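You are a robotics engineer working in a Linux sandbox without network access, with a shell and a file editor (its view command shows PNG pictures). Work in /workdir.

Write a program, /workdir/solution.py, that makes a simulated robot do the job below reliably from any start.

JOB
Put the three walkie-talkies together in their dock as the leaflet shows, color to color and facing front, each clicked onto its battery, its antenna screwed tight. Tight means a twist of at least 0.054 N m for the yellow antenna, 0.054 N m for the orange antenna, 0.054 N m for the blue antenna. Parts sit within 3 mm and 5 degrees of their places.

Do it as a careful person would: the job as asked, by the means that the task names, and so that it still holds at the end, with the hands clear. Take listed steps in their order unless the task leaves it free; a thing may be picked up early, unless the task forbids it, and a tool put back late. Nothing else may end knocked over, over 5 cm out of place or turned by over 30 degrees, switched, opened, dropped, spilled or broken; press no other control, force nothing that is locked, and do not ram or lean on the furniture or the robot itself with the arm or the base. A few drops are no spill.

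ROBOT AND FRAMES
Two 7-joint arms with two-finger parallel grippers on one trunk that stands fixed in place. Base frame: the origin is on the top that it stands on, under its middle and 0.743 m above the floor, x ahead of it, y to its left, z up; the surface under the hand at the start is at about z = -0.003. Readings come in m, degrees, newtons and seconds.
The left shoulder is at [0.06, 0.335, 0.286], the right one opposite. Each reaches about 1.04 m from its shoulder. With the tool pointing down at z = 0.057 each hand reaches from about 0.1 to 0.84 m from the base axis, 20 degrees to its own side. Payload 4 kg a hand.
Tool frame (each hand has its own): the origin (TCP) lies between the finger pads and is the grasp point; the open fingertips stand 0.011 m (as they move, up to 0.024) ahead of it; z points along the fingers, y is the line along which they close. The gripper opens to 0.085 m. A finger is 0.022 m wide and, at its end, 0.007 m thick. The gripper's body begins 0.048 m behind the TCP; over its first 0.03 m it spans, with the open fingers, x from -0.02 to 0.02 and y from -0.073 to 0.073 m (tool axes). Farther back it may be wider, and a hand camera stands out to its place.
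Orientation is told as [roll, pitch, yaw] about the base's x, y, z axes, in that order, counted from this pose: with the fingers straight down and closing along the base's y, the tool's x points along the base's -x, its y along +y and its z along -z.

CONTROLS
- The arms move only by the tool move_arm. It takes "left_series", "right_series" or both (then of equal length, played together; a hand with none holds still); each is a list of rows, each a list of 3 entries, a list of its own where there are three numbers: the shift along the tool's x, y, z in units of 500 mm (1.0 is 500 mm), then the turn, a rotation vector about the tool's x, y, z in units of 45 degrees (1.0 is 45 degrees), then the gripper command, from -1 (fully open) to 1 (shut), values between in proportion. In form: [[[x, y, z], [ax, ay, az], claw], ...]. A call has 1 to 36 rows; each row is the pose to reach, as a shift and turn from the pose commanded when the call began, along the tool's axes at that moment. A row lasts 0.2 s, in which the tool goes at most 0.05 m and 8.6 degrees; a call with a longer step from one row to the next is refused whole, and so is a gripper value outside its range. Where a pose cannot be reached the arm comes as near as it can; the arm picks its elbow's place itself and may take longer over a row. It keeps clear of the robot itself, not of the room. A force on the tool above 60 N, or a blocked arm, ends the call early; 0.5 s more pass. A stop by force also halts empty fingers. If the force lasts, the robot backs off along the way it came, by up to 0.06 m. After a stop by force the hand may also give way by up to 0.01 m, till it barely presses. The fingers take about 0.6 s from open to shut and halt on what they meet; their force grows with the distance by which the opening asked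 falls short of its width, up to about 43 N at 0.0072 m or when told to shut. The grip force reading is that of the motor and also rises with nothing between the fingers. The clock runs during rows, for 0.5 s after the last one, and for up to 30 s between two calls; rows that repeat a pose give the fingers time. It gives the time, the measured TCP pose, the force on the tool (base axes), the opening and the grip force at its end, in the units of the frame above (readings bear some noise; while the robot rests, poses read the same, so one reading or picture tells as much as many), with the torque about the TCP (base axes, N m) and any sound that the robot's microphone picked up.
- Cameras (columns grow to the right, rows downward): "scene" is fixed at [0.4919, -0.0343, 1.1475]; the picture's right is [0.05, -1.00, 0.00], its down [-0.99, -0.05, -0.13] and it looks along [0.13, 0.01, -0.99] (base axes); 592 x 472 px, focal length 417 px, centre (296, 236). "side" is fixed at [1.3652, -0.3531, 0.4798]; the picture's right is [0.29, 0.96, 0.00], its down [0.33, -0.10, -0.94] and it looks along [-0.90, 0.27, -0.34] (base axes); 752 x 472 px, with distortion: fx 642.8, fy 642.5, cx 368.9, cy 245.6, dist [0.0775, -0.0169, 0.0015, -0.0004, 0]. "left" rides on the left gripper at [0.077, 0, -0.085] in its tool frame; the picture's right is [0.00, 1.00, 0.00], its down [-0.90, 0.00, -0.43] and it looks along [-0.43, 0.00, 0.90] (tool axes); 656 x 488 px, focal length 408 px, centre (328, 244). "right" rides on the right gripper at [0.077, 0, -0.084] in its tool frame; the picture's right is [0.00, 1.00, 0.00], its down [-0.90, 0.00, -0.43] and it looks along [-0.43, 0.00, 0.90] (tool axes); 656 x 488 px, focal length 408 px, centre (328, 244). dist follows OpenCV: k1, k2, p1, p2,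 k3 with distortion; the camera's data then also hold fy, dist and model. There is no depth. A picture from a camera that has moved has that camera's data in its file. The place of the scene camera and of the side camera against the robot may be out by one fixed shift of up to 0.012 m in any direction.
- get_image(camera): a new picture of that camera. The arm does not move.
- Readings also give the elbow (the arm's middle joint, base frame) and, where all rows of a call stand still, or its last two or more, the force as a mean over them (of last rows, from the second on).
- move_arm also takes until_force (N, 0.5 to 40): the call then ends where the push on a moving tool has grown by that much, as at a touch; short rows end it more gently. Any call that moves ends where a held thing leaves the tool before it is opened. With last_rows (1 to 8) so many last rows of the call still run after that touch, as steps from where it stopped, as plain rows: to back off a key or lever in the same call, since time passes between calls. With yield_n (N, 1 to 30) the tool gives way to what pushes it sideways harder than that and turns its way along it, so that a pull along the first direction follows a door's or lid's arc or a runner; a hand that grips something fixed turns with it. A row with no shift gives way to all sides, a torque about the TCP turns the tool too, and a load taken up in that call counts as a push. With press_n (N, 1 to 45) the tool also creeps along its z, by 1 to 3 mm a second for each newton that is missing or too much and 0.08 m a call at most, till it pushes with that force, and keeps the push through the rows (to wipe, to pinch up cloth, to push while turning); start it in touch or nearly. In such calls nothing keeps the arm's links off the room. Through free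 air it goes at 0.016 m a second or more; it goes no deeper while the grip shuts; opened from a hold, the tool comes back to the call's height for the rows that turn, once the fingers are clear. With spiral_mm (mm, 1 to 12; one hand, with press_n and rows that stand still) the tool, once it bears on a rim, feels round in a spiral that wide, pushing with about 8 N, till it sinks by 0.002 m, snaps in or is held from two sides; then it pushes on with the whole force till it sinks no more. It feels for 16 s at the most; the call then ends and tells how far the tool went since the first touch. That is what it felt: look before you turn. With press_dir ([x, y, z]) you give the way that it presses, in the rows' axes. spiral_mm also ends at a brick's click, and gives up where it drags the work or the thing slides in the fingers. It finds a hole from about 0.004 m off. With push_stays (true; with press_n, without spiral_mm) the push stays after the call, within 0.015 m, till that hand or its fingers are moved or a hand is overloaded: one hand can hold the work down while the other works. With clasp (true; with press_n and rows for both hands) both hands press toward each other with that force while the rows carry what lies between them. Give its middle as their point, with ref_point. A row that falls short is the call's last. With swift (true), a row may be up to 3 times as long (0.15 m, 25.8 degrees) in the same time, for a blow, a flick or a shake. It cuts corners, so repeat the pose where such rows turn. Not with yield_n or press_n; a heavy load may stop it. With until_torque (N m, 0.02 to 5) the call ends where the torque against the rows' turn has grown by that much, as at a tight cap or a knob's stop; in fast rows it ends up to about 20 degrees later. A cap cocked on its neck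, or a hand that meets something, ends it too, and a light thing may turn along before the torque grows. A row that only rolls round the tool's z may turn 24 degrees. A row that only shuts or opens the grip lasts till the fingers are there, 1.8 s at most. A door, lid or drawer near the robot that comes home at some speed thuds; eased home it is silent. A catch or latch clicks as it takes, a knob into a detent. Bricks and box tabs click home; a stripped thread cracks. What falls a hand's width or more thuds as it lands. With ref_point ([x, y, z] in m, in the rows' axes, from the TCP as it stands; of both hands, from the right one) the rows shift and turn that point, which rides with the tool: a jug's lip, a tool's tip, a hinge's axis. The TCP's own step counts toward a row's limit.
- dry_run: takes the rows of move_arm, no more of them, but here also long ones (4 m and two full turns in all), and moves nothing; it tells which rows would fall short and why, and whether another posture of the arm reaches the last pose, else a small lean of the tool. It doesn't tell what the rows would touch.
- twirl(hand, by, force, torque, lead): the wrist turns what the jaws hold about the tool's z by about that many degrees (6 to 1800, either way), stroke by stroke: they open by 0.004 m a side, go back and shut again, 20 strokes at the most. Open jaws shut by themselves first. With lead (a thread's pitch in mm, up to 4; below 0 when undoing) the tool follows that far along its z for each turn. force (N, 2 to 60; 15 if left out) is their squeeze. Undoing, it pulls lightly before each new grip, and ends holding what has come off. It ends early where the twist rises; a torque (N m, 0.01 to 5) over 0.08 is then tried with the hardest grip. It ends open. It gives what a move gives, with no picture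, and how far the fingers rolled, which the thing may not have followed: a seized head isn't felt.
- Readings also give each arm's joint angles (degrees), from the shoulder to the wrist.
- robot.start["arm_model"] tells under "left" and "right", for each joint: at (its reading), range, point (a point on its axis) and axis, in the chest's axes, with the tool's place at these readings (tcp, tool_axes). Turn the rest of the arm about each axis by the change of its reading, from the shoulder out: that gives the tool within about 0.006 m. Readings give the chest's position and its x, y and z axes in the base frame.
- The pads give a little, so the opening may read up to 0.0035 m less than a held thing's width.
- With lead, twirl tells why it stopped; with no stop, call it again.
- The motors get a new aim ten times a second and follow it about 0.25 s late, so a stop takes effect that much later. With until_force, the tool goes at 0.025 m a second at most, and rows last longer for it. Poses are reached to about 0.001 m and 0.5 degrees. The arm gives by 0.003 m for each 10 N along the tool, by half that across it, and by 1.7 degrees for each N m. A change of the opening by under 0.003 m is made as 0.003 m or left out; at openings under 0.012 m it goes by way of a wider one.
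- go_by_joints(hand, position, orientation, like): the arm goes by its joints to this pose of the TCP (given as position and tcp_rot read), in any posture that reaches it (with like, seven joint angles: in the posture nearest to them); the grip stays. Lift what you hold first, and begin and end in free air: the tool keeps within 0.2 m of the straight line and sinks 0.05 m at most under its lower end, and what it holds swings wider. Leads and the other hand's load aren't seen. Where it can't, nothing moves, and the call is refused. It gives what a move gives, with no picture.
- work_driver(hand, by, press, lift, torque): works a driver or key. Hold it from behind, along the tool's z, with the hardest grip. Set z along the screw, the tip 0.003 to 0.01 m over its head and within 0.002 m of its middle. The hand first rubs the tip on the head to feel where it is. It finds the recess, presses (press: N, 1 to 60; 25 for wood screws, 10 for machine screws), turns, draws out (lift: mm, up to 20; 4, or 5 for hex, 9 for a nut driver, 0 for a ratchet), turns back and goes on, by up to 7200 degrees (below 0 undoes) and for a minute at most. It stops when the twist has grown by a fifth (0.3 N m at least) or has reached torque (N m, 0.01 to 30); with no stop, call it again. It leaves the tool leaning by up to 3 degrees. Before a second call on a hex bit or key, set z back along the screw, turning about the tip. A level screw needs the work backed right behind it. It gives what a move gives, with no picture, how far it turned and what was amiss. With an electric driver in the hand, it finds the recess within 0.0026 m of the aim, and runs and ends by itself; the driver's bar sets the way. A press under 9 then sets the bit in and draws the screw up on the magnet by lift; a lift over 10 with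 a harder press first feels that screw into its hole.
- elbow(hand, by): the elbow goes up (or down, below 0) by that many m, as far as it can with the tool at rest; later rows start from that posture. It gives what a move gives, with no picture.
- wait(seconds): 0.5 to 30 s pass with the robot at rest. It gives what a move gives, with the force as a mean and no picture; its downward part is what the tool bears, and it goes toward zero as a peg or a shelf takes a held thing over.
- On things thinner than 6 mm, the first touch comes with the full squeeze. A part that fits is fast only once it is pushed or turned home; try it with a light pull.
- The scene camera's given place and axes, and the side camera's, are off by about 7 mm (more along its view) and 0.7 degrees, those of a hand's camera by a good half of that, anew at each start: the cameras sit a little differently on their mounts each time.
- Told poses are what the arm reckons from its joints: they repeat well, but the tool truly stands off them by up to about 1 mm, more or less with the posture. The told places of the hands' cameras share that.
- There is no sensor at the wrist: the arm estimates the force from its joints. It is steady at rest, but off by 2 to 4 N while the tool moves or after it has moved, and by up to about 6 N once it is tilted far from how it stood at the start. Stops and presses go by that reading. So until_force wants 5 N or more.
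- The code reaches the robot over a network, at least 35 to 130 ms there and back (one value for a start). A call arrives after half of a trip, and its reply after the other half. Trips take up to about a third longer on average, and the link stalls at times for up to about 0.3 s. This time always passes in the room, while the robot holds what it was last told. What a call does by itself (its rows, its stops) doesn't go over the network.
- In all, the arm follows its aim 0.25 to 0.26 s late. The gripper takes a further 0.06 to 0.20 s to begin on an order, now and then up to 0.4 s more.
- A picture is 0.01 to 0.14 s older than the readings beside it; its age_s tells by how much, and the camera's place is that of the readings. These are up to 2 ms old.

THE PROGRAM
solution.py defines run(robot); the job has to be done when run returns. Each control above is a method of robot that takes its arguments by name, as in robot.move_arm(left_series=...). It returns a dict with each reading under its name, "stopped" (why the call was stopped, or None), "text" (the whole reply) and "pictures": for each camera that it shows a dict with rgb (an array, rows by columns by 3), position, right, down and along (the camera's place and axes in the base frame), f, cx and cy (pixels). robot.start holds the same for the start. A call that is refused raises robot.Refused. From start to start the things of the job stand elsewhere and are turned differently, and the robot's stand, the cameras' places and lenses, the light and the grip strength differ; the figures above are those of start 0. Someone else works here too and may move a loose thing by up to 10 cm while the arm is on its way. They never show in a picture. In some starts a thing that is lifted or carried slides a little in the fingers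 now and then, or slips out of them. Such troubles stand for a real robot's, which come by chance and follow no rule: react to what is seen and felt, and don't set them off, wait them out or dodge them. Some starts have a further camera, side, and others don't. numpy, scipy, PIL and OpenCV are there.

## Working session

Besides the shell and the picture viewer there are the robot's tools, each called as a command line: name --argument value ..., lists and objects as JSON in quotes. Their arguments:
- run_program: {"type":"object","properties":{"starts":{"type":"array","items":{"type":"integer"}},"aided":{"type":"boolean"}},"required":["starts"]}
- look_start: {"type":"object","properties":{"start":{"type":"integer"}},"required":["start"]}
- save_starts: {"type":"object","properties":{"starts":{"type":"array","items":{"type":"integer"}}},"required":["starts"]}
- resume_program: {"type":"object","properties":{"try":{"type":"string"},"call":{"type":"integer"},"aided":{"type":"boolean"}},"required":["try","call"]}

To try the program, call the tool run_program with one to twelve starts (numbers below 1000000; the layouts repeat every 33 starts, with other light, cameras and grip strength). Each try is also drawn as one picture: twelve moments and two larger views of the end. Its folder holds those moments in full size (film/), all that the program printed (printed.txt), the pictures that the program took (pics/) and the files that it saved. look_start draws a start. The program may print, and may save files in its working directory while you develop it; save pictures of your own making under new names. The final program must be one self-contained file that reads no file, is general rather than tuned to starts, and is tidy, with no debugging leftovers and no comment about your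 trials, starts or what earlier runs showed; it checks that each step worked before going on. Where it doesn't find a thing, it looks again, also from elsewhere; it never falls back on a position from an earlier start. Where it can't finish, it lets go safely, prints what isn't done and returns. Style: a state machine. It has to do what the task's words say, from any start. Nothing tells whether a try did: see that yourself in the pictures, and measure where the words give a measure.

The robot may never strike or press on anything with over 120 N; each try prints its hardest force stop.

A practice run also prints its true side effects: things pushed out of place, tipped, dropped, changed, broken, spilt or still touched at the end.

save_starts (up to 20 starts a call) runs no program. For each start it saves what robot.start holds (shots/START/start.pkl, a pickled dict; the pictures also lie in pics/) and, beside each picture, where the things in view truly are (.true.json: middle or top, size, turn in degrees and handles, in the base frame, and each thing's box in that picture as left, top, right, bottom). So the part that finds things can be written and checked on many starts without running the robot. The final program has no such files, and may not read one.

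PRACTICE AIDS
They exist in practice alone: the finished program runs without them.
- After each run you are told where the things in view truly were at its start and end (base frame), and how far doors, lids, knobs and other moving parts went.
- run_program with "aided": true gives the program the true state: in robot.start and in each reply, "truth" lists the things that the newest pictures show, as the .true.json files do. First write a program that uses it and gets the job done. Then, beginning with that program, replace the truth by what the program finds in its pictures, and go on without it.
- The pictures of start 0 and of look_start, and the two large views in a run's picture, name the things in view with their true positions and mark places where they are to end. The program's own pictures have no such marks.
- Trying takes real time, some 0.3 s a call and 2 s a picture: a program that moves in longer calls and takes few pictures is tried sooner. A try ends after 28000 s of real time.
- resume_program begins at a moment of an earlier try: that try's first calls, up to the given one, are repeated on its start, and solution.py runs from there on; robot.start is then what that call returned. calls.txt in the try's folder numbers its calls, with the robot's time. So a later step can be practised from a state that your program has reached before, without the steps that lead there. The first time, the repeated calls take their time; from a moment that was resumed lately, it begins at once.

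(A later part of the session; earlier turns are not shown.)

```bash
cd /workdir && cat dev/src/00_head.py dev/src/10_shapes.py dev/src/20_vision.py
```

```text
"""Assemble three walkie-talkies in their dock: batteries, then radios, then antennas.

Things are found by fitting their known shapes to the hand cameras' pictures. A planner picks
the arm and the grasp, and sets a part down on the way if it has to be stood up, turned or
handed over. The class Job at the end is the state machine that runs and checks the steps.

Lengths are in metres, angles in radians; a pose is a 4 x 4 matrix in the base frame.
"""
import contextlib
import itertools
from collections import Counter, defaultdict, namedtuple
from enum import Enum

import cv2
import numpy as np
from scipy.ndimage import maximum_filter1d
from scipy.spatial.transform import Rotation

DEG = np.pi / 180
X, Y, Z = np.eye(3)
TOOL_DOWN = np.diag([-1.0, 1.0, -1.0, 1.0])


class Setback(Exception):
    """A step did not work; the state machine decides how to go on."""


class DockMoved(Setback):
    """The dock has to be found anew."""


# ---------------------------------------------------------------- geometry

def shift(offset):
    pose = np.eye(4)
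    pose[:3, 3] = offset
    return pose


def turn(rotation_vector):
    pose = np.eye(4)
    pose[:3, :3] = cv2.Rodrigues(np.asarray(rotation_vector, float))[0]
    return pose


def nudge(step):
    """The pose of a shift step[:3] with a turn step[3:]."""
    return shift(step[:3]) @ turn(step[3:])


def step_of(pose):
    return np.r_[pose[:3, 3], Rotation.from_matrix(pose[:3, :3]).as_rotvec()]


def between(first, second):
    """The second pose as seen from the first."""
    return np.linalg.inv(first) @ second


def gap(first, second):
    """Distance and angle between two poses."""
    step = step_of(between(first, second))
    return np.linalg.norm(step[:3]), np.linalg.norm(step[3:])


def apply(pose, points):
    """Points carried by one pose or by each of a stack of poses."""
    return points @ np.swapaxes(pose[..., :3, :3], -1, -2) + pose[..., None, :3, 3]


def unit(vectors):
    return vectors / np.maximum(np.linalg.norm(vectors, axis=-1, keepdims=True), 1e-12)


def dot(first, second):
    return np.sum(first * second, axis=-1)


def wrap(angle):
    return (angle + np.pi) % (2 * np.pi) - np.pi


def bearing(vector):
    return np.arctan2(vector[..., 1], vector[..., 0])


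def angle_about(axis, first, second):
    return np.arctan2(dot(axis, np.cross(first, second)), dot(first, second))


def ramp(value, zero, one):
    return np.clip((value - zero) / (one - zero), 0, 1)


def span(half, middle=0.0):
    return middle - half, middle + half


class Block:
    """A box that the hand has to keep clear of, given by two corners in its own frame."""

    def __init__(self, pose, low, high):
        self.pose = pose @ shift(np.add(low, high) / 2)
        self.half = np.subtract(high, low) / 2
        self.bottom, self.top = span(np.abs(self.pose[2, :3]) @ self.half, self.pose[2, 3])

    def distance(self, points):
        beyond = np.abs((points - self.pose[:3, 3]) @ self.pose[:3, :3]) - self.half
        return np.linalg.norm(np.maximum(beyond, 0), axis=-1) + np.minimum(beyond.max(-1), 0)

    def distance_in_plan(self, points):
        return np.maximum(self.distance(points * [1, 1, 0] + Z * self.pose[2, 3]), 0)


def clearance(poses, balls, blocks):
    """For each pose, the least room between the blocks and balls (x, y, z, radius) riding on it."""
    centres = apply(poses, balls[:, :3])
    room = np.full(centres.shape[:-2], np.inf)
    for block in blocks:
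        room = np.minimum(room, (block.distance(centres) - balls[:, 3]).min(-1))
    return room


# ---------------------------------------------------------------- shapes
# Every part has its origin in the middle of its foot, z up and its front toward -y.
# The dock's origin is the middle of its top, the leaflet's the middle of its front edge.

COLOURS = ("yellow", "orange", "blue")
KINDS = ("battery", "radio", "antenna")
POCKET_X = {"yellow": -0.088, "orange": 0.0, "blue": 0.088}
DOCK_HALF, DOCK_HEIGHT, POCKET_DEPTH = (0.134, 0.05), 0.042, 0.028
HALF_WIDTH, HALF_DEPTH = 0.027, 0.016
BATTERY_HEIGHT, PLUG_HEIGHT = 0.058, 0.008
RADIO_HEIGHT, KNOB_HEIGHT, STUD_X, STUD_HEIGHT = 0.082, 0.009, -0.015, 0.005
ANTENNA_WIDTH, THREAD_PITCH, THREAD_TURNS = 0.015, 0.001, 3
LEAFLET_HALF, LEAFLET_DEPTH, LEAFLET_HEIGHT, LEAFLET_RUN = 0.215, 0.2, 0.27, 0.577
TRAY_FLOOR, TRAY_RIM, HOLDER_HEIGHT = 0.004, 0.012, 0.012

# A convex piece. Its finish is a colour, "paint" (the part's own colour), "dark", "grey", "brass"
# or "print". It sits on the face of the part's first piece that has the normal `facing`.
Piece = namedtuple("Piece", "corners finish facing")


def box(x, y, z, finish, facing=None, rounding=0.0):
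    corners = np.array(list(itertools.product(x, y, z)), float)
    if rounding:
        outward = np.sign(corners - corners.mean(0))[:, None]
        octant = unit(np.array(list(itertools.product((0.0, 1.0), repeat=3))[1:]))
        corners = (corners[:, None] + outward * rounding * (octant - 1)).reshape(-1, 3)
    return Piece(corners, finish, facing)


def cylinder(x, rings, finish, facing=None):
    angles = np.arange(20) * np.pi / 10
    return Piece(np.array([(x + radius * np.cos(a), radius * np.sin(a), z)
                           for z, radius in rings for a in angles]), finish, facing)


SHAPES = {
    "battery": [
        box(span(HALF_WIDTH), span(HALF_DEPTH), (0, BATTERY_HEIGHT), "paint", rounding=0.0024),
        box(span(0.0176), span(0.0076), (BATTERY_HEIGHT, BATTERY_HEIGHT + PLUG_HEIGHT), "dark", Z),
        box(span(0.02), [-HALF_DEPTH], (0.032, 0.052), "print", -Y)],
    "radio": [
        box(span(HALF_WIDTH), span(HALF_DEPTH), (0, RADIO_HEIGHT), "paint", rounding=0.003),
        cylinder(0.017, [(RADIO_HEIGHT, 0.0065), (RADIO_HEIGHT + KNOB_HEIGHT, 0.0065)], "dark", Z),
        cylinder(STUD_X, [(RADIO_HEIGHT, 0.0028), (RADIO_HEIGHT + STUD_HEIGHT, 0.0026)], "brass", Z),
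        box(span(0.021), [-HALF_DEPTH], (0.008, 0.0755), "print", -Y),
        box([-HALF_WIDTH - 0.0006], span(0.007), (0.0395, 0.0685), "dark", -X)],
    "antenna": [
        cylinder(0, [(0, 0.0075), (0.038, 0.0075), (0.04, 0.0063)], "paint"),
        cylinder(0, [(0.04, 0.0059), (0.072, 0.005), (0.075, 0.0036)], "dark", Z)],
    "dock": [box(span(DOCK_HALF[0]), span(DOCK_HALF[1]), (-DOCK_HEIGHT, 0), "grey", rounding=0.004)]
    + [box(span(0.028, x), span(0.017), [0], "dark", Z) for x in POCKET_X.values()]
    + [box(span(0.03, x), span(0.009, -0.033), [0], colour, Z) for colour, x in POCKET_X.items()],
    "leaflet": [Piece(np.array([(x, y, z) for x in span(LEAFLET_HALF) for y, z in (
        (0, 0), (LEAFLET_DEPTH, 0), (LEAFLET_RUN * LEAFLET_HEIGHT, LEAFLET_HEIGHT))]), "print", None)],
}


class Thing:
    """A part, the dock or the leaflet. What lies lower than `sunk_to` is hidden in a pocket or holder."""

    def __init__(self, kind, colour=None, pose=None, sunk_to=-np.inf):
        self.kind, self.colour, self.pose, self.sunk_to = kind, colour, pose, sunk_to
        self.key, self.pieces, self.votes = (kind, colour), SHAPES[kind], np.zeros(4)
        corners = np.vstack([piece.corners for piece in self.pieces])
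        self.low, self.high = corners.min(0), corners.max(0)
        self.body = np.ptp(self.pieces[0].corners, axis=0)
        self.core = self.pieces[0].corners.min(0) + self.body / 2

    def __str__(self):
        return f"{self.colour} {self.kind}"

    def at(self, pose):
        return Thing(self.kind, self.colour, pose, self.sunk_to)

    @property
    def middle(self):
        return apply(self.pose, self.core[None])[0]

    def block(self):
        return Block(self.pose, self.low, self.high)


# ---------------------------------------------------------------- pictures

HUES = {"yellow": (49, 14), "orange": (18, 12), "blue": (218, 20)}
FINGERS = 255


def camera_pose(picture):
    axes = np.column_stack([picture["right"], picture["down"], picture["along"]])
    return shift(picture["position"]) @ turn(Rotation.from_matrix(axes).as_rotvec())


def fill(canvas, outline, value):
    cv2.fillConvexPoly(canvas, np.round(outline * 8).astype(np.int32), value, shift=3)


def sample(image, pixels, how=cv2.INTER_LINEAR):
    pixels = np.asarray(pixels, np.float32)
    return cv2.remap(image, pixels[..., 0], pixels[..., 1], how, borderMode=cv2.BORDER_REPLICATE)


def tint_of(rgb):
    return np.log(rgb) - np.log(rgb).mean(-1, keepdims=True)


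class View:
    """One picture, white-balanced, with maps of where the three colours and dark things are."""

    def __init__(self, picture, arm=None):
        self.arm, self.told = arm, camera_pose(picture)
        self.focal, self.centre = picture["f"], np.array([picture["cx"], picture["cy"]]) - 0.5
        rgb = np.asarray(picture["rgb"])
        if "dist" in picture:
            lens = np.array([[self.focal, 0, picture["cx"]], [0, self.focal, picture["cy"]], Z])
            rgb = cv2.undistort(rgb, lens, np.asarray(picture["dist"], float))
        self.size = np.array(rgb.shape[1::-1])
        self.grey = cv2.cvtColor(rgb, cv2.COLOR_RGB2GRAY)
        self.rgb = cv2.GaussianBlur(rgb.astype(np.float32) / 255, (0, 0), 0.8) + 0.002
        self.fingers = np.zeros(rgb.shape[:2], np.uint8)
        if arm:
            self.mask_fingers()
            self.rgb /= arm.white
        self.map_colours()

    @property
    def pose(self):
        return self.told @ self.arm.lens_error if self.arm else self.told

    def project(self, points, pose=None):
        pose = self.pose if pose is None else pose
        local = (points - pose[:3, 3]) @ pose[:3, :3]
        return self.centre + self.focal * local[..., :2] / np.maximum(local[..., 2:], 0.01)

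    def rays(self, pixels):
        flat = (np.asarray(pixels) - self.centre) / self.focal
        return unit(np.insert(flat, 2, 1.0, axis=-1)) @ self.pose[:3, :3].T

    def on_level(self, pixels, height):
        rays, eye = self.rays(pixels), self.pose[:3, 3]
        return eye + rays * (height - eye[2]) / np.minimum(rays[..., 2:], -0.05)

    def raise_along_ray(self, thing, rise):
        """Raise the thing such that it keeps its place in the picture."""
        middle = thing.middle
        thing.pose = shift(self.on_level(self.project(middle), middle[2] + rise) - middle) @ thing.pose

    def shows(self, pixels, margin=2):
        inside = ((pixels > margin) & (pixels < self.size - 1 - margin)).all(-1)
        column, row = np.moveaxis(np.clip(pixels, 0, self.size - 1).round().astype(int), -1, 0)
        return inside & (self.fingers[row, column] == 0)

    def mask_fingers(self):
        tip, pad = fingertip_lead(self.arm.opening), self.arm.opening / 2
        sections = [(0.011, pad, pad + 0.007, tip), (0.011, pad, pad + 0.014, tip - 0.013),
                    (0.011, pad, pad + 0.016, tip - 0.038), (0.016, pad, pad + 0.031, tip - 0.041),
                    (0.02, pad - 0.002, pad + 0.032, tip - 0.055), (0.02, 0.006, pad / 3 + 0.06, -0.075)]
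        for side in (-1, 1):
            for pair in zip(sections, sections[1:]):
                corners = np.array([(x, side * y, z) for half, inner, outer, z in pair
                                    for x in (-half, half) for y in (inner, outer)])
                pixels = self.project(apply(self.arm.pose, corners))
                fill(self.fingers, cv2.convexHull(np.float32(pixels)), FINGERS)
        self.fingers = cv2.dilate(self.fingers, np.ones((9, 9), np.uint8))

    def map_colours(self):
        hue, purity, self.light = cv2.split(cv2.cvtColor(self.rgb, cv2.COLOR_RGB2HSV))
        lit = ramp(self.light, 0.08, 0.16)
        wooden = ((hue < 65) & (purity > 0.2) & (purity < 0.66) & (self.light > 0.3)
                  & (self.fingers == 0))[::3, ::3]
        unlike_top = 1.0
        if wooden.mean() > 0.08:
            top_hue, top_purity = np.median(hue[::3, ::3][wooden]), np.median(purity[::3, ::3][wooden])
            unlike_top = ramp(np.hypot((hue - top_hue) / 70, np.maximum(purity - top_purity, 0)), 0.1, 0.22)
        shade = self.light / np.percentile(self.light[::4, ::4], 85)
        purity_under_glare = purity + 0.12 * ramp(shade, 0.85, 1.05)
        self.paint = {}
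        for colour, (middle, half) in HUES.items():
            off = np.abs((hue - middle + 180) % 360 - 180)
            strong = (ramp(purity_under_glare, 0.3, 0.5) if colour == "blue"
                      else ramp(purity_under_glare, 0.35, 0.6) * unlike_top)
            self.paint[colour] = np.float32(ramp(off, half + 4, half) * strong * lit)
        plain = 1 - np.maximum.reduce(list(self.paint.values()))
        self.paint["dark"] = np.float32(ramp(shade, 0.52, 0.38) * plain)
        self.paint["grey"] = np.float32(ramp(shade, 0.7, 0.55) * plain)


Outline = namedtuple("Outline", "thing finish corners pixels")


def draw(view, things):
    """The outlines of the things' pieces, far to near, and a picture of their numbers (from 1)."""
    camera, outlines = view.pose, []
    eye = camera[:3, 3]
    for thing in sorted(things, key=lambda t: (t.kind in KINDS, -np.linalg.norm(t.middle - eye))):
        if (thing.middle - eye) @ camera[:3, 2] < 0.04:
            continue
        local_eye = between(thing.pose, camera)[:3, 3]
        body, *fittings = thing.pieces
        sides = [(local_eye - piece.corners[0]) @ piece.facing > 0 for piece in fittings]
        for piece in ([p for p, near in zip(fittings, sides) if not near and len(p.corners) > 4]
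                      + [body] + [p for p, near in zip(fittings, sides) if near]):
            corners = np.maximum(piece.corners, [-1, -1, thing.sunk_to - thing.pose[2, 3]])
            pixels = view.project(apply(thing.pose, corners), camera)
            hull = cv2.convexHull(np.float32(pixels), returnPoints=False)[:, 0]
            finish = thing.colour if piece.finish == "paint" else piece.finish
            outlines.append(Outline(thing, finish, corners[hull], pixels[hull]))
    numbers = np.zeros_like(view.fingers)
    for number, outline in enumerate(outlines, 1):
        fill(numbers, outline.pixels, number)
    return outlines, numbers | view.fingers


Edges = namedtuple("Edges", "points normals targets weights")


def edge_points(view, thing, others):
    """Points along the thing's visible edges, with their outward normals and both finishes."""
    outlines, numbers = draw(view, [thing, *others])
    finishes = np.full(256, "none", dtype="<U6")
    finishes[1:len(outlines) + 1] = [outline.finish for outline in outlines]
    found = []
    for number, outline in enumerate(outlines, 1):
        if outline.thing is not thing:
            continue
        sides = np.roll(outline.pixels, -1, 0) - outline.pixels
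        lengths = np.linalg.norm(sides, axis=1)
        ends = np.cumsum(lengths)
        along = np.arange(0.01, ends[-1], max(4.0, ends[-1] / 200))
        side = np.searchsorted(ends, along)
        share = (1 - (ends[side] - along) / lengths[side])[:, None]
        points = outline.corners[side] * (1 - share) + np.roll(outline.corners, -1, 0)[side] * share
        found.append((points, unit(sides[side, ::-1] * [1, -1]), np.full(len(side), number)))
    if not found:
        return np.zeros((0, 3)), np.zeros((0, 2)), finishes[:0], finishes[:0]
    points, normals, own = map(np.concatenate, zip(*found))
    pixels = view.project(apply(thing.pose, points))
    inner, outer = sample(numbers, [pixels - 2 * normals, pixels + 2.5 * normals], cv2.INTER_NEAREST)
    keep = view.shows(pixels, 4) & (inner == own) & (outer != FINGERS) & (
        (finishes[outer] != finishes[own]) | (outer == 0))
    return points[keep], normals[keep], finishes[own[keep]], finishes[outer[keep]]


def match_edges(view, thing, others, reach):
    """Where each edge point is found in the picture, within `reach` pixels along its normal."""
    points, normals, inner, outer = edge_points(view, thing, others)
    if len(points) < 6:
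        return Edges(points[:0], normals[:0], np.zeros(0), np.zeros(0))
    pixels = view.project(apply(thing.pose, points))
    offsets = np.arange(-reach - 3, reach + 4)
    probes = pixels[:, None] + normals[:, None] * offsets[:, None]
    rgb, light = sample(view.rgb, probes), sample(view.light, probes)
    step = np.linalg.norm(rgb[:, 3:-1] - rgb[:, 1:-3], axis=-1)
    fitting = ramp(light[:, 4:] / light[:, :-4], 1.0, 1.4)
    for colour in set(COLOURS) & (set(inner) | set(outer)):
        paint = sample(view.paint[colour], probes) * np.sqrt(light / light.max(1, keepdims=True))
        fall = paint[:, :-4] - paint[:, 4:]
        fitting[outer == colour] = ramp(-fall[outer == colour], -0.05, 0.4)
        fitting[inner == colour] = ramp(fall[inner == colour], -0.05, 0.4)
    peaks = (step[:, 1:-1] >= step[:, :-2]) & (step[:, 1:-1] > step[:, 2:])
    strength = (step / (step + 0.06) * fitting * view.shows(probes[:, 2:-2]))[:, 1:-1] * peaks
    offsets, rows = offsets[3:-3], np.arange(len(points))

    expected = np.zeros(len(points))
    if reach > 6:
        shifts = np.array(list(itertools.product(offsets[::2], repeat=2)))
        moved = shifts[np.hypot(*shifts.T) <= reach] @ normals.T
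        support = cv2.dilate(np.float32(strength), np.ones((1, 5), np.uint8))
        votes = support[rows, moved.round().astype(int) + reach] * (1 - 0.2 * np.abs(moved) / reach)
        expected = moved[votes.sum(1).argmax()]
    best = np.argmax(strength / (1 + ((offsets - expected[:, None]) / 4) ** 2), axis=1)
    before, at, after = (step[rows, best + i] for i in range(3))
    fine = np.clip(0.5 * (after - before) / np.maximum(2 * at - before - after, 1e-6), -0.5, 0.5)
    return Edges(points, normals, dot(normals, pixels) + offsets[best] + fine, strength[rows, best])


def refine(thing, views, others, leeway, reaches=(10, 4, 3), axes=None, lens_leeway=None):
    """Move the thing until its edges meet those in the views.

    `leeway` tells how far its middle may shift along, and it may turn about, the given axes (the
    base's if None). With `lens_leeway` the mounting error of the views' camera is fitted too.
    """
    pivot = np.eye(4) if axes is None else axes.copy()
    pivot[:3, 3] = thing.middle
    rest = between(pivot, thing.pose)
    scale = np.r_[leeway, np.zeros(6) if lens_leeway is None else lens_leeway]
    free, state = np.flatnonzero(scale), np.zeros(12)
    if lens_leeway is not None:
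        state[6:] = step_of(views[0].arm.lens_error) / scale[6:]

    def errors(state):
        step = state * scale
        pose = pivot @ nudge(step[:6]) @ rest
        cameras = [view.pose if lens_leeway is None else view.told @ nudge(step[6:]) for view in views]
        return np.concatenate([dot(e.normals, view.project(apply(pose, e.points), camera)) - e.targets
                               for view, camera, e in zip(views, cameras, edges)])

    for reach in reaches:
        edges = [match_edges(view, thing, others, reach) for view in views]
        trust = np.concatenate([e.weights for e in edges])
        if len(trust) == 0:
            return
        for tolerance in (reach / 2, reach / 4, 1.0):
            error = errors(state)
            slopes = np.array([errors(state + 0.01 * np.eye(12)[i]) - error for i in free]) / 0.01
            weighted = slopes * trust / (1 + (error / max(tolerance, 1.0)) ** 2) ** 2 / 4
            state[free] -= np.linalg.solve(weighted @ slopes.T + np.eye(len(free)),
                                           weighted @ error + state[free])
        thing.pose = pivot @ nudge((state * scale)[:6]) @ rest
        if lens_leeway is not None:
            views[0].arm.lens_error = nudge((state * scale)[6:])


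def stencil(view, thing, others=()):
    """A picture of numbers and each number's finish; what is not of the thing is "hidden"."""
    outlines, numbers = draw(view, [thing, *others])
    finishes = np.full(256, "hidden", dtype="<U6")
    finishes[:len(outlines) + 1] = ["none"] + [o.finish if o.thing is thing else "hidden" for o in outlines]
    return finishes, numbers


def share_in_view(view, thing, others):
    corners = apply(thing.pose, np.vstack([piece.corners for piece in thing.pieces]))
    pixels = view.project(np.maximum(corners, [-9, -9, thing.sunk_to]))
    finishes, numbers = stencil(view, thing, others)
    drawn = np.bincount(numbers.ravel(), minlength=256)[~np.isin(finishes, ("none", "hidden"))]
    return drawn.sum() / max(cv2.contourArea(cv2.convexHull(np.float32(pixels))), 1)


def agreement(view, thing, others):
    """The share of the thing's drawing that the picture bears out, less the stray paint round it."""
    finishes, numbers = stencil(view, thing, others)
    drawn = np.uint8(~np.isin(finishes, ("none", "hidden")))[numbers]
    if drawn.sum() < 30:
        return 0.0
    rim = int(np.sqrt(drawn.sum()) / 4) + 2
    left, top, width, height = cv2.boundingRect(drawn)
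    window = np.s_[max(top - rim, 0):top + height + rim, max(left - rim, 0):left + width + rim]
    numbers, drawn = numbers[window], drawn[window]
    seen = {finish: image[window] for finish, image in view.paint.items()}
    paint = seen.get(thing.colour, 0 * seen["dark"])
    seen["print"], seen["brass"] = (1 - paint) * (0.6 + 0.4 * seen["dark"]), 1 - seen["dark"]
    borne = sum(seen[finish][(finishes == finish)[numbers]].sum() for finish in set(finishes) & set(seen))
    around = cv2.dilate(drawn, np.ones((2 * rim + 1,) * 2, np.uint8)) & (numbers == 0)
    return float(borne / (drawn.sum() + (ramp(paint, 0.4, 1) * around).sum()))


def grade(view, thing, others):
    """How well the thing's edges and areas match the picture, from 0 to 1."""
    edges = match_edges(view, thing, others, 3)
    errors = dot(edges.normals, view.project(apply(thing.pose, edges.points))) - edges.targets
    tolerance = max(1.6, 0.0007 * view.focal / np.linalg.norm(thing.middle - view.pose[:3, 3]))
    met = np.sum((np.abs(errors) < tolerance) & (edges.weights > 0.2)) / max(len(errors), 1)
    return (met + 2 * agreement(view, thing, others)) / 3
```

```bash
cd /workdir && cat dev/src/30_finding.py dev/src/40_arm.py
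```

```text
# ---------------------------------------------------------------- finding things

CELL = 0.005
MAP_CORNER, MAP_CELLS = np.array([-0.5, -0.9]), 360


def map_points(height):
    cells = np.moveaxis(np.indices((MAP_CELLS, MAP_CELLS)), 0, -1)
    return np.insert(MAP_CORNER + CELL * cells, 2, height, axis=-1)


def plan_view(view, image, height):
    """The image laid onto a level of the map (rows along x), and where the view shows that."""
    pixels = view.project(map_points(height))
    return sample(image, pixels), view.shows(pixels)


def spot_dock(view, seated):
    """The likeliest place of the dock, a dark top with three labels in a row, and its score."""
    rgb, shown = plan_view(view, view.rgb, DOCK_HEIGHT)
    rgb = cv2.GaussianBlur(rgb, (0, 0), 0.8) / np.percentile(view.light[::4, ::4], 85)
    (red, green, blue), light = cv2.split(rgb), rgb.max(-1)
    maps = {"yellow": ramp(green - blue - np.abs(red - green), -0.05, 0.3) ** 2,
            "orange": ramp(red - green - np.abs(green - blue), -0.05, 0.15) ** 2,
            "blue": ramp(blue - red, -0.05, 0.25) ** 2,
            "dark": ramp(light, 0.65, 0.15), "grey": ramp(light, 0.9, 0.45)}
    maps = {name: np.pad(np.log(np.where(shown, value, 0.2) + 0.02), 30, constant_values=-4)
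            for name, value in maps.items()}
    pockets = {colour: colour if ("battery", colour) in seated else "dark" for colour in COLOURS}
    probes = [probe for colour, x in POCKET_X.items() for side in (-1, 1)
              for probe in ((colour, x + side * 0.017, -0.033), (pockets[colour], x + side * 0.012, 0.0),
                            ("grey", x + side * 0.022, 0.034), ("grey", x + side * 0.039, -0.025))]
    best = -np.inf, None
    for yaw in np.arange(0, 360, 3) * DEG:
        score = 0
        for name, x, y in probes:
            row, column = 30 + np.round(turn(Z * yaw)[:2, :2] @ [x, y] / CELL).astype(int)
            score = score + maps[name][row:row + MAP_CELLS, column:column + MAP_CELLS]
        if score.max() > best[0]:
            place = MAP_CORNER + CELL * np.array(np.unravel_index(score.argmax(), score.shape))
            best = score.max(), shift([*place, DOCK_HEIGHT]) @ turn(Z * yaw)
    return np.exp(best[0] / len(probes)), Thing("dock", pose=best[1])


def calibrate_camera(arm, views, dock):
    """Fit the dock and the mounting of the arm's camera, and take its white from the dock's grey."""
    if len(views) < 3:
        return False
    refine(dock, views, [], [0.01, 0.01, 0.01, 0, 0, 0.05], (24, 12, 6, 3),
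           lens_leeway=[0.003, 0.003, 0.004, 0.006, 0.006, 0.006])
    if np.median([grade(view, dock, []) for view in views]) < GOOD_FIT:
        raise DockMoved("the views of the dock do not agree")
    finishes, numbers = stencil(views[0], dock)
    white = np.median(views[0].rgb[(finishes == "grey")[numbers]], axis=0) * arm.white * [1.03, 1, 0.97]
    arm.white = np.float32(white / white.mean())
    return True


def common_points(first, second):
    """Points of texture that both views show, placed where their rays meet."""
    sift = cv2.SIFT_create()
    (spots, looks), (other_spots, other_looks) = (
        sift.detectAndCompute(view.grey, ~view.fingers) for view in (first, second))
    if not spots or not other_spots:
        return np.zeros((0, 3))
    matches = cv2.BFMatcher(crossCheck=True).match(looks, other_looks)
    rays = first.rays([spots[match.queryIdx].pt for match in matches])
    other_rays = second.rays([other_spots[match.trainIdx].pt for match in matches])
    baseline, across = second.pose[:3, 3] - first.pose[:3, 3], np.cross(rays, other_rays)
    depth = dot(np.cross(baseline, other_rays), across) / (dot(across, across) + 1e-9)
    met = (np.abs(unit(across) @ baseline) < 0.003) & (depth > 0.15)
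    return first.pose[:3, 3] + rays[met] * depth[met, None]


def spot_leaflet(points, level):
    """The leaning board that the points show, and how far it may be off sideways; or None."""
    points = points[(points[:, 2] > level + 0.02) & (points[:, 2] < level + LEAFLET_HEIGHT)]
    best, random = np.zeros(len(points), bool), np.random.default_rng(0)
    for _ in range(1500 if len(points) > 20 else 0):
        first, second, third = random.choice(points, 3, replace=False)
        normal, offsets = unit(np.cross(second - first, third - first)), points - first
        near = (np.abs(offsets @ normal) < 0.004) & (np.linalg.norm(offsets, axis=1) < 0.4)
        if 0.4 < abs(normal[2]) < 0.6 and np.sum(near & (points[:, 2] > level + 0.1)) > 6:
            best = max(best, near, key=np.sum)
    if best.sum() < 20:
        return None, np.inf
    middle = points[best].mean(0)
    normal = np.linalg.svd(points[best] - middle, full_matrices=False)[2][2]
    frame = shift([*middle[:2], level]) @ turn(Z * (bearing(normal * normal[2]) + np.pi / 2))
    left, right = np.percentile((points[best] - middle) @ frame[:3, 0], (2, 98))
    pose = frame @ shift([(left + right) / 2, LEAFLET_RUN * (level - middle[2]), 0])
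    return Thing("leaflet", pose=pose), abs(LEAFLET_HALF - 0.02 - (right - left) / 2)


FACES = (0 * X, X * np.pi / 2, -X * np.pi / 2, Y * np.pi / 2, -Y * np.pi / 2)
PAINT_AREA = {"battery": (5e-4, 9e-3), "radio": (5e-4, 12e-3), "antenna": (5e-5, 2e-3)}
AT_REST = np.array([0.01, 0.01, 0.0015, 0.002, 0.002, 0.3])
ASKEW = np.array([0.01, 0.01, 0.01, 0.2, 0.2, 0.3])
GOOD_FIT = 0.68


def resting(part, face, yaw, place, level):
    """The part's pose when it rests on the level, tipped onto a face, its middle over the place."""
    pose = turn(Z * yaw) @ turn(face) @ shift(-part.core)
    return shift([*place[:2], level + np.abs(pose[2, :3]) @ part.body / 2]) @ pose


def largest_patch(view, colour, done):
    """The largest patch of a colour outside the mask `done`, as a mask."""
    mask = np.uint8((view.paint[colour] > 0.7) & ~done)
    mask = cv2.morphologyEx(mask, cv2.MORPH_OPEN, np.ones((3, 3), np.uint8))
    mask = cv2.morphologyEx(mask, cv2.MORPH_CLOSE, np.ones((7, 7), np.uint8))
    count, labels, stats, _ = cv2.connectedComponentsWithStats(mask)
    return labels == (1 + stats[1:, cv2.CC_STAT_AREA].argmax() if count > 1 else -1)


def guesses(view, part, place, level):
    """The five ways of resting near the place whose drawings suit the picture best."""
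    every, play = int(np.ceil(view.focal / np.linalg.norm(place - view.pose[:3, 3]) / 500)), 12
    evidence = np.dstack([view.paint[part.colour], view.paint["dark"]])[::every, ::every] * 2 - 1
    evidence[view.fingers[::every, ::every] > 0] = 0
    evidence = np.pad(evidence, ((play, play), (play, play), (0, 0)))
    worth = {part.colour: (1, 0), "dark": (0, 0.7), "print": (-0.4, 0.4)}

    def slide(guess):
        finishes, numbers = stencil(view, guess)
        numbers = numbers[::every, ::every] % FINGERS
        left, top, width, height = cv2.boundingRect(numbers)
        if width == 0:
            return -np.inf
        pattern = np.float32([worth.get(finish, (0, 0)) for finish in finishes[:numbers.max() + 1]])
        _, score, _, spot = cv2.minMaxLoc(cv2.matchTemplate(
            evidence[top:top + height + 2 * play, left:left + width + 2 * play],
            pattern[numbers[top:top + height, left:left + width]], cv2.TM_CCORR))
        pixel = view.project(guess.middle) + (np.array(spot) - play) * every
        guess.pose = shift(view.on_level(pixel, guess.middle[2]) - guess.middle) @ guess.pose
        return score

    ways = [part.at(resting(part, face, yaw * DEG, place, level)) for yaw in range(0, 360, 20)
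            for face in (FACES[1:2] if part.kind == "antenna" else FACES)]
    if part.kind == "antenna":
        ways += [Thing(*part.key, shift([*place[:2], level]), level + sunk) for sunk in (0, HOLDER_HEIGHT)]
    return sorted(ways, key=slide)[-5:]


def fit_near(view, thing, others, leeway, offsets=((0, 0, 0),)):
    """The best of the fits begun at these offsets from the thing's place, and its grade."""
    fits = [thing.at(shift(offset) @ thing.pose) for offset in offsets]
    for fit in fits:
        refine(fit, [view], others, leeway, (24, 8, 4, 3))
    return max(((fit, grade(view, fit, others)) for fit in fits), key=lambda graded: graded[1])


def settle(view, part, others):
    """Fit a resting part to the view, letting it lie askew only if that is much better."""
    spinning = part.kind == "antenna" and part.pose[2, 2] > 0.9
    refine(part, [view], others, AT_REST * [1, 1, 1, 1, 1, not spinning])
    mark = grade(view, part, others)
    if 0.5 < mark < 0.78:
        askew = part.at(part.pose)
        refine(askew, [view], others, ASKEW, (10, 6, 4, 3))
        if grade(view, askew, others) > mark + 0.1:
            part.pose, mark = askew.pose, grade(view, askew, others) - 0.05
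    return mark


def spot_parts(view, colour, dock, known):
    """The parts of a colour that the view shows besides the known things."""
    known, done = list(known), np.zeros(view.fingers.shape, bool)
    for _ in range(6):
        done |= cv2.dilate(draw(view, known)[1], np.ones((7, 7), np.uint8)) > 0
        patch = largest_patch(view, colour, done)
        if patch.sum() < 50:
            return
        centre, level = np.argwhere(patch).mean(0)[::-1], dock.pose[2, 3]
        if dock.block().distance(view.on_level(centre, level + 0.02)) > 0.021:
            level += TRAY_FLOOR - DOCK_HEIGHT
        place = view.on_level(centre, level + 0.025)
        distance = np.linalg.norm(place - view.pose[:3, 3])
        area = patch.sum() * (distance / view.focal) ** 2
        fits = [(settle(view, guess, known), guess)
                for kind, (least, most) in PAINT_AREA.items() if least < area < most and distance < 0.6
                for guess in guesses(view, Thing(kind, colour), place, level)
                if agreement(view, guess, known) > 0.45]
        mark, part = max(fits, key=lambda fit: fit[0], default=(0, None))
        if mark > GOOD_FIT and share_in_view(view, part, known) > 0.75:
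            known.append(part)
            yield part
        else:
            done |= patch


def fittings_seen(view, part, others):
    """The area of the part's labels, keys and knobs that is seen, less that which is missed."""
    finishes, numbers = stencil(view, part, others)
    fittings = np.uint8(np.isin(finishes, ("dark", "print")))[numbers]
    body = np.zeros_like(numbers)
    fill(body, cv2.convexHull(np.float32(view.project(apply(part.pose, part.pieces[0].corners)))), 1)
    beside = (cv2.dilate(fittings & ~body, np.ones((15, 15), np.uint8)) > 0) & (numbers == 0)
    backdrop = np.percentile(view.light[beside], 60) if beside.any() else 1.0
    inside = cv2.erode(fittings, np.ones((4, 4), np.uint8)) > 0
    seen = np.where(body[inside], 1 - view.paint[part.colour][inside],
                    ramp(view.light[inside] / backdrop, 0.8, 0.55))
    return np.sum(2 * seen - 1) * (np.linalg.norm(part.middle - view.pose[:3, 3]) / view.focal) ** 2


def weigh_sides(view, part, others):
    """Count the view's vote on which way round the part is, and turn it the winning way."""
    poses = [part.pose @ shift(part.core) @ turn(axis * np.pi) @ shift(-part.core)
             for axis in (0 * X, X, Y, Z)]
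    votes = part.votes + [fittings_seen(view, part.at(pose), others) for pose in poses]
    part.pose, part.votes = poses[votes.argmax()], votes[np.arange(4) ^ votes.argmax()]


# ---------------------------------------------------------------- arms

WIDE_OPEN, FINGER_PLAY, STAND_OFF = 0.085, 0.009, 0.07
BOWS = [(0.08, 0), (-0.08, 0)] + [(0, aside) for aside in (0, 0.05, -0.05, 0.1, -0.1, 0.17, -0.17, 0.26, -0.26)]
LIMB_RADIUS, ELBOW_SAG = 0.065, 55 * DEG


def fingertip_lead(opening):
    """How far the fingertips stand ahead of the TCP; they swing on links of 57.5 mm."""
    return np.sqrt(0.0575 ** 2 - (0.037 - (WIDE_OPEN - opening) / 2) ** 2) - 0.033


def hand_balls(opening):
    """Balls that cover fingers, gripper, camera and wrist, in the tool frame."""
    tip, pad = fingertip_lead(opening), opening / 2
    finger = [(0.0075, pad + 0.004, tip - 0.0035, 0.0045), (0, pad + 0.004, tip - 0.0035, 0.0045),
              (0.007, pad + 0.005, tip - 0.012, 0.0055), (0.006, pad + 0.007, tip - 0.021, 0.007),
              (0.006, pad + 0.008, tip - 0.033, 0.008), (0.004, pad + 0.019, tip - 0.051, 0.014),
              (0.008, pad / 2 + 0.02, -0.06, 0.013), (0, pad / 3 + 0.044, -0.072, 0.018),
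              (0, 0.035, -0.095, 0.03)]
    balls = {(sx * x, sy * y, z, r) for x, y, z, r in finger for sx in (-1, 1) for sy in (-1, 1)}
    balls |= {(0, 0, -0.105, 0.043), (0, 0, -0.15, 0.05), (0, 0, -0.2, 0.05), (0, 0, -0.255, 0.055),
              (0, 0, -0.31, 0.065), (0.055, 0, -0.12, 0.025)}
    for side in (-1, 1):
        balls |= {(0.083, side * 0.01, -0.098, 0.028), (0.058, side * 0.025, -0.17, 0.035)}
    return np.array(sorted(balls))


Posture = namedtuple("Posture", "stretch heading stoop swing bend roll")


class Arm:
    """One arm: its readings, what it can reach, and its moves."""

    def __init__(self, robot, side):
        self.robot, self.side = robot, side
        model = robot.start["arm_model"][side]
        joints = np.array(model["point"] + [model["tcp"]])
        self.shoulder = joints[1] + robot.start["chest position"]
        self.upper, self.fore, self.hand = np.linalg.norm(joints[3::2] - joints[1:7:2], axis=1)
        self.heading_sign = np.sign(model["axis"][0][2])
        self.roll_sign = np.sign(np.dot(model["axis"][6], joints[7] - joints[5]))
        self.asked_opening, self.fence, self.heard = WIDE_OPEN, [], set()
        self.lens_error, self.white = np.eye(4), np.ones(3, np.float32)
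        self.note(robot.start)
        self.lens = between(self.pose, camera_pose(robot.start["pictures"][side]))

    def note(self, reply):
        def reading(name):
            return np.array(reply[f"{self.side}_{name}"])

        tilt = Rotation.from_euler("xyz", reading("tcp_rot"), degrees=True).as_rotvec()
        self.pose = shift(reading("position")) @ turn(tilt) @ TOOL_DOWN
        self.joints = reading("joint angles") * DEG
        self.force, self.moment = reading("contact_force"), reading("moment")
        self.opening = float(reading("opening"))
        self.stopped = reply["stopped"]
        self.heard |= {sound for sound in ("snap", "click", "pop") if sound in str(reply.get("heard"))}

    def forearm(self, poses):
        """For tool poses, the frame at the wrist with z along the forearm and y along the elbow's axis."""
        wrist = poses[..., :3, 3] - self.hand * poses[..., :3, 2] - self.shoulder
        stretch, outward = np.linalg.norm(wrist, axis=-1, keepdims=True), unit(wrist * [1, 1, 0])
        cosine = (stretch ** 2 + self.fore ** 2 - self.upper ** 2) / (2 * stretch * self.fore)
        slope = np.arcsin(wrist[..., 2:] / stretch) - np.arccos(np.clip(cosine, -1, 1))
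        along, axis = outward * np.cos(slope) + Z * np.sin(slope), np.cross(Z, outward)
        frames = poses.copy()
        frames[..., :3, :] = np.stack([np.cross(axis, along), axis, along, wrist + self.shoulder], -1)
        return frames

    def posture(self, poses):
        """With the elbow up: the wrist's distance and heading, the upper arm's slant, the wrist's angles."""
        _, axis, along, wrist = np.moveaxis(self.forearm(poses)[..., :3, :], -1, 0)
        tool_x, tool_z, reach = poses[..., :3, 0], poses[..., :3, 2], wrist - self.shoulder
        hinge = unit(np.cross(along, tool_z))
        return Posture(np.linalg.norm(reach, axis=-1), bearing(reach), angle_about(axis, Z, reach - self.fore * along),
                       angle_about(along, axis, hinge), angle_about(hinge, along, tool_z),
                       angle_about(tool_z, np.cross(tool_z, hinge), tool_x))

    def limb_room(self, poses):
        """The room between the fence and the arm's links, with the elbow up or sagging to either side."""
        along, wrist = np.moveaxis(self.forearm(poses)[..., :3, 2:], -1, 0)
        top, line = wrist - self.fore * along, unit(wrist - self.shoulder)
        aside = np.cross(line, top - self.shoulder)
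        elbows = np.array([top + np.sin(sag) * aside + (1 - np.cos(sag)) * np.cross(line, aside)
                           for sag in (-ELBOW_SAG, 0, ELBOW_SAG)])
        points = np.array([elbows + share * (end - elbows) for end, most in ((self.shoulder, 0.6), (wrist, 0.8))
                           for share in np.linspace(0, most, 5)])
        rooms = [block.distance(points).min((0, 1)) - LIMB_RADIUS for block in self.fence]
        return np.min([np.ones(wrist.shape[:-1]), *rooms], axis=0)

    def loads(self, poses):
        """How near each pose comes to each of the arm's limits: 1 at the limit, 0 or less at ease."""
        stretch, heading, _, swing, bend, roll = self.posture(poses)
        return np.stack([(stretch - self.upper - self.fore + 0.06) / 0.048, (0.31 - stretch) / 0.052,
                         (np.abs(heading) - 130 * DEG) / (40 * DEG), (np.abs(swing) - 60 * DEG) / (55 * DEG),
                         (bend - 98 * DEG) / (15 * DEG), (32 * DEG - bend) / (20 * DEG),
                         1 - self.limb_room(poses) / 0.02, (np.abs(roll) - 150 * DEG) / (22 * DEG)], -1)

    def rearing(self, poses):
        """From 0 to 1 as the upper arm comes upright, where the shoulder tends to turn back to front."""
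        return ramp(self.posture(poses).stoop, 16 * DEG, 0)

    def strain(self, poses):
        """How awkward each pose is: 0 at ease, infinite out of reach."""
        loads, roll = np.maximum(self.loads(poses), 0), np.abs(self.posture(poses).roll)
        unease = dot(loads, loads) + 0.6 * ramp(roll, np.pi / 2, np.pi) ** 2 + 0.4 * self.rearing(poses)
        return np.where(loads.max(-1) > 1, np.inf, unease)

    def allows(self, way):
        """Whether the way keeps about within the limits, the wrist's roll apart."""
        loads = self.loads(way)[:, :-1]
        return (loads < np.maximum(loads[0], 1) + 0.2).all()

    def to_polar(self, pose):
        """A pose as radius, heading and height about the shoulder, lean (two numbers) and yaw."""
        offset = pose[:3, 3] - self.shoulder
        local = turn(-Z * bearing(offset)) @ pose
        lean = unit(np.cross(-Z, local[:3, 2])) * np.arccos(np.clip(-local[2, 2], -1, 1))
        yaw = bearing((turn(-lean) @ local)[:3, 0])
        return np.array([np.hypot(*offset[:2]), bearing(offset), offset[2], *lean[:2], yaw])

    def from_polar(self, polar):
        radius, heading, height, lean_x, lean_y, yaw = polar
        return (shift(self.shoulder) @ turn(Z * heading) @ shift([radius, 0, height])
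                @ turn([lean_x, lean_y, 0]) @ turn(Z * (yaw + np.pi)) @ TOOL_DOWN)

    def tracks(self, goal):
        """Ways round the shoulder to the goal, some bowed aside, with no regard to what is in them."""
        first, last = self.to_polar(self.pose), self.to_polar(goal)
        near, ahead = wrap(last[5] - first[5]), turn(Z * bearing(goal[:3, 3] - self.pose[:3, 3]))[:3, :2]
        leaning = np.abs([first[3:5], last[3:5]]).max() > 20 * DEG
        for spin, righting in itertools.product((near, near - np.sign(near) * 2 * np.pi), range(1 + leaning)):
            last[5] = first[5] + spin
            count = np.abs((last - first) / [0.025, 0.025 / last[0], 0.04, 0.1, 0.1, 0.13]).max()
            polar = np.linspace(first, last, int(count) + 3)
            bow = np.sin(np.linspace(0, np.pi, len(polar)))[:, None]
            polar[:, 3:5] *= 1 - righting * bow
            direct = np.array([self.from_polar(point) for point in polar])
            if abs(np.unwrap(np.r_[self.roll_sign * self.joints[6], self.posture(direct).roll])[-1]) < 182 * DEG:
                for offset in BOWS:
                    track = direct.copy()
                    track[:, :3, 3] += bow * (ahead @ offset)
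                    yield track

    def rows(self, poses, start):
        """The poses as rows of a call; turns past a half circle are counted on, not wrapped."""
        claw = float(np.clip(1 - 2 * self.asked_opening / WIDE_OPEN, -1, 1))
        rows, spin = [], np.zeros(3)
        for pose in poses:
            offset, short_way = np.split(step_of(between(start, pose)), 2)
            spin = min(short_way, short_way - 2 * np.pi * unit(short_way),
                       key=lambda way: np.linalg.norm(way - spin))
            rows.append([(offset / 0.5).tolist(), (spin / (45 * DEG)).tolist(), claw])
        return {f"{self.side}_series": rows}

    def follow(self, corners, stride=0.045, swing=8.3 * DEG, **options):
        """Go in straight lines through the poses; False if the move was stopped."""
        poses = [self.pose]
        for corner in corners:
            start = poses[-1]
            count = max(1, int(np.ceil(np.max(np.divide(gap(start, corner), (stride, swing))))))
            step = step_of(between(start, corner))
            poses += [start @ nudge(step * (i + 1) / count) for i in range(count)]
        for i in range(1, len(poses), 36):
            self.note(self.robot.move_arm(**self.rows(poses[i:i + 36], poses[i - 1]), **options))
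            if self.stopped:
                return False
        return True

    def can_follow(self, way):
        picks = np.unique(np.linspace(0, len(way) - 1, 24).round().astype(int))
        return "short" not in self.robot.dry_run(**self.rows(way[picks], self.pose))["text"]

    def set_fingers(self, opening):
        self.asked_opening = opening
        self.follow([self.pose])

    def feel_toward(self, pose, force=8):
        """Go slowly to the pose; True if something was touched on the way."""
        return not self.follow([pose], stride=0.005, until_force=force)

    def back_off(self, distance=STAND_OFF):
        self.follow([self.pose @ shift(-Z * distance)], stride=0.015)

    def unwind(self, pose):
        """Go to the pose by the joints, into the usual posture; both ends have to be high in free air."""
        _, heading, stoop, swing, bend, roll = self.posture(pose)
        like = np.array([self.heading_sign * heading, stoop, 0, np.pi / 2, swing, bend, self.roll_sign * roll])
        angles = Rotation.from_matrix((pose @ TOOL_DOWN)[:3, :3]).as_euler("xyz", degrees=True)
        with contextlib.suppress(self.robot.Refused):
            self.note(self.robot.go_by_joints(hand=self.side, position=pose[:3, 3].tolist(),
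                                              orientation=angles.tolist(), like=(like / DEG).tolist()))

    def raise_elbow(self):
        with contextlib.suppress(self.robot.Refused):
            self.note(self.robot.elbow(hand=self.side, by=0.25))
```

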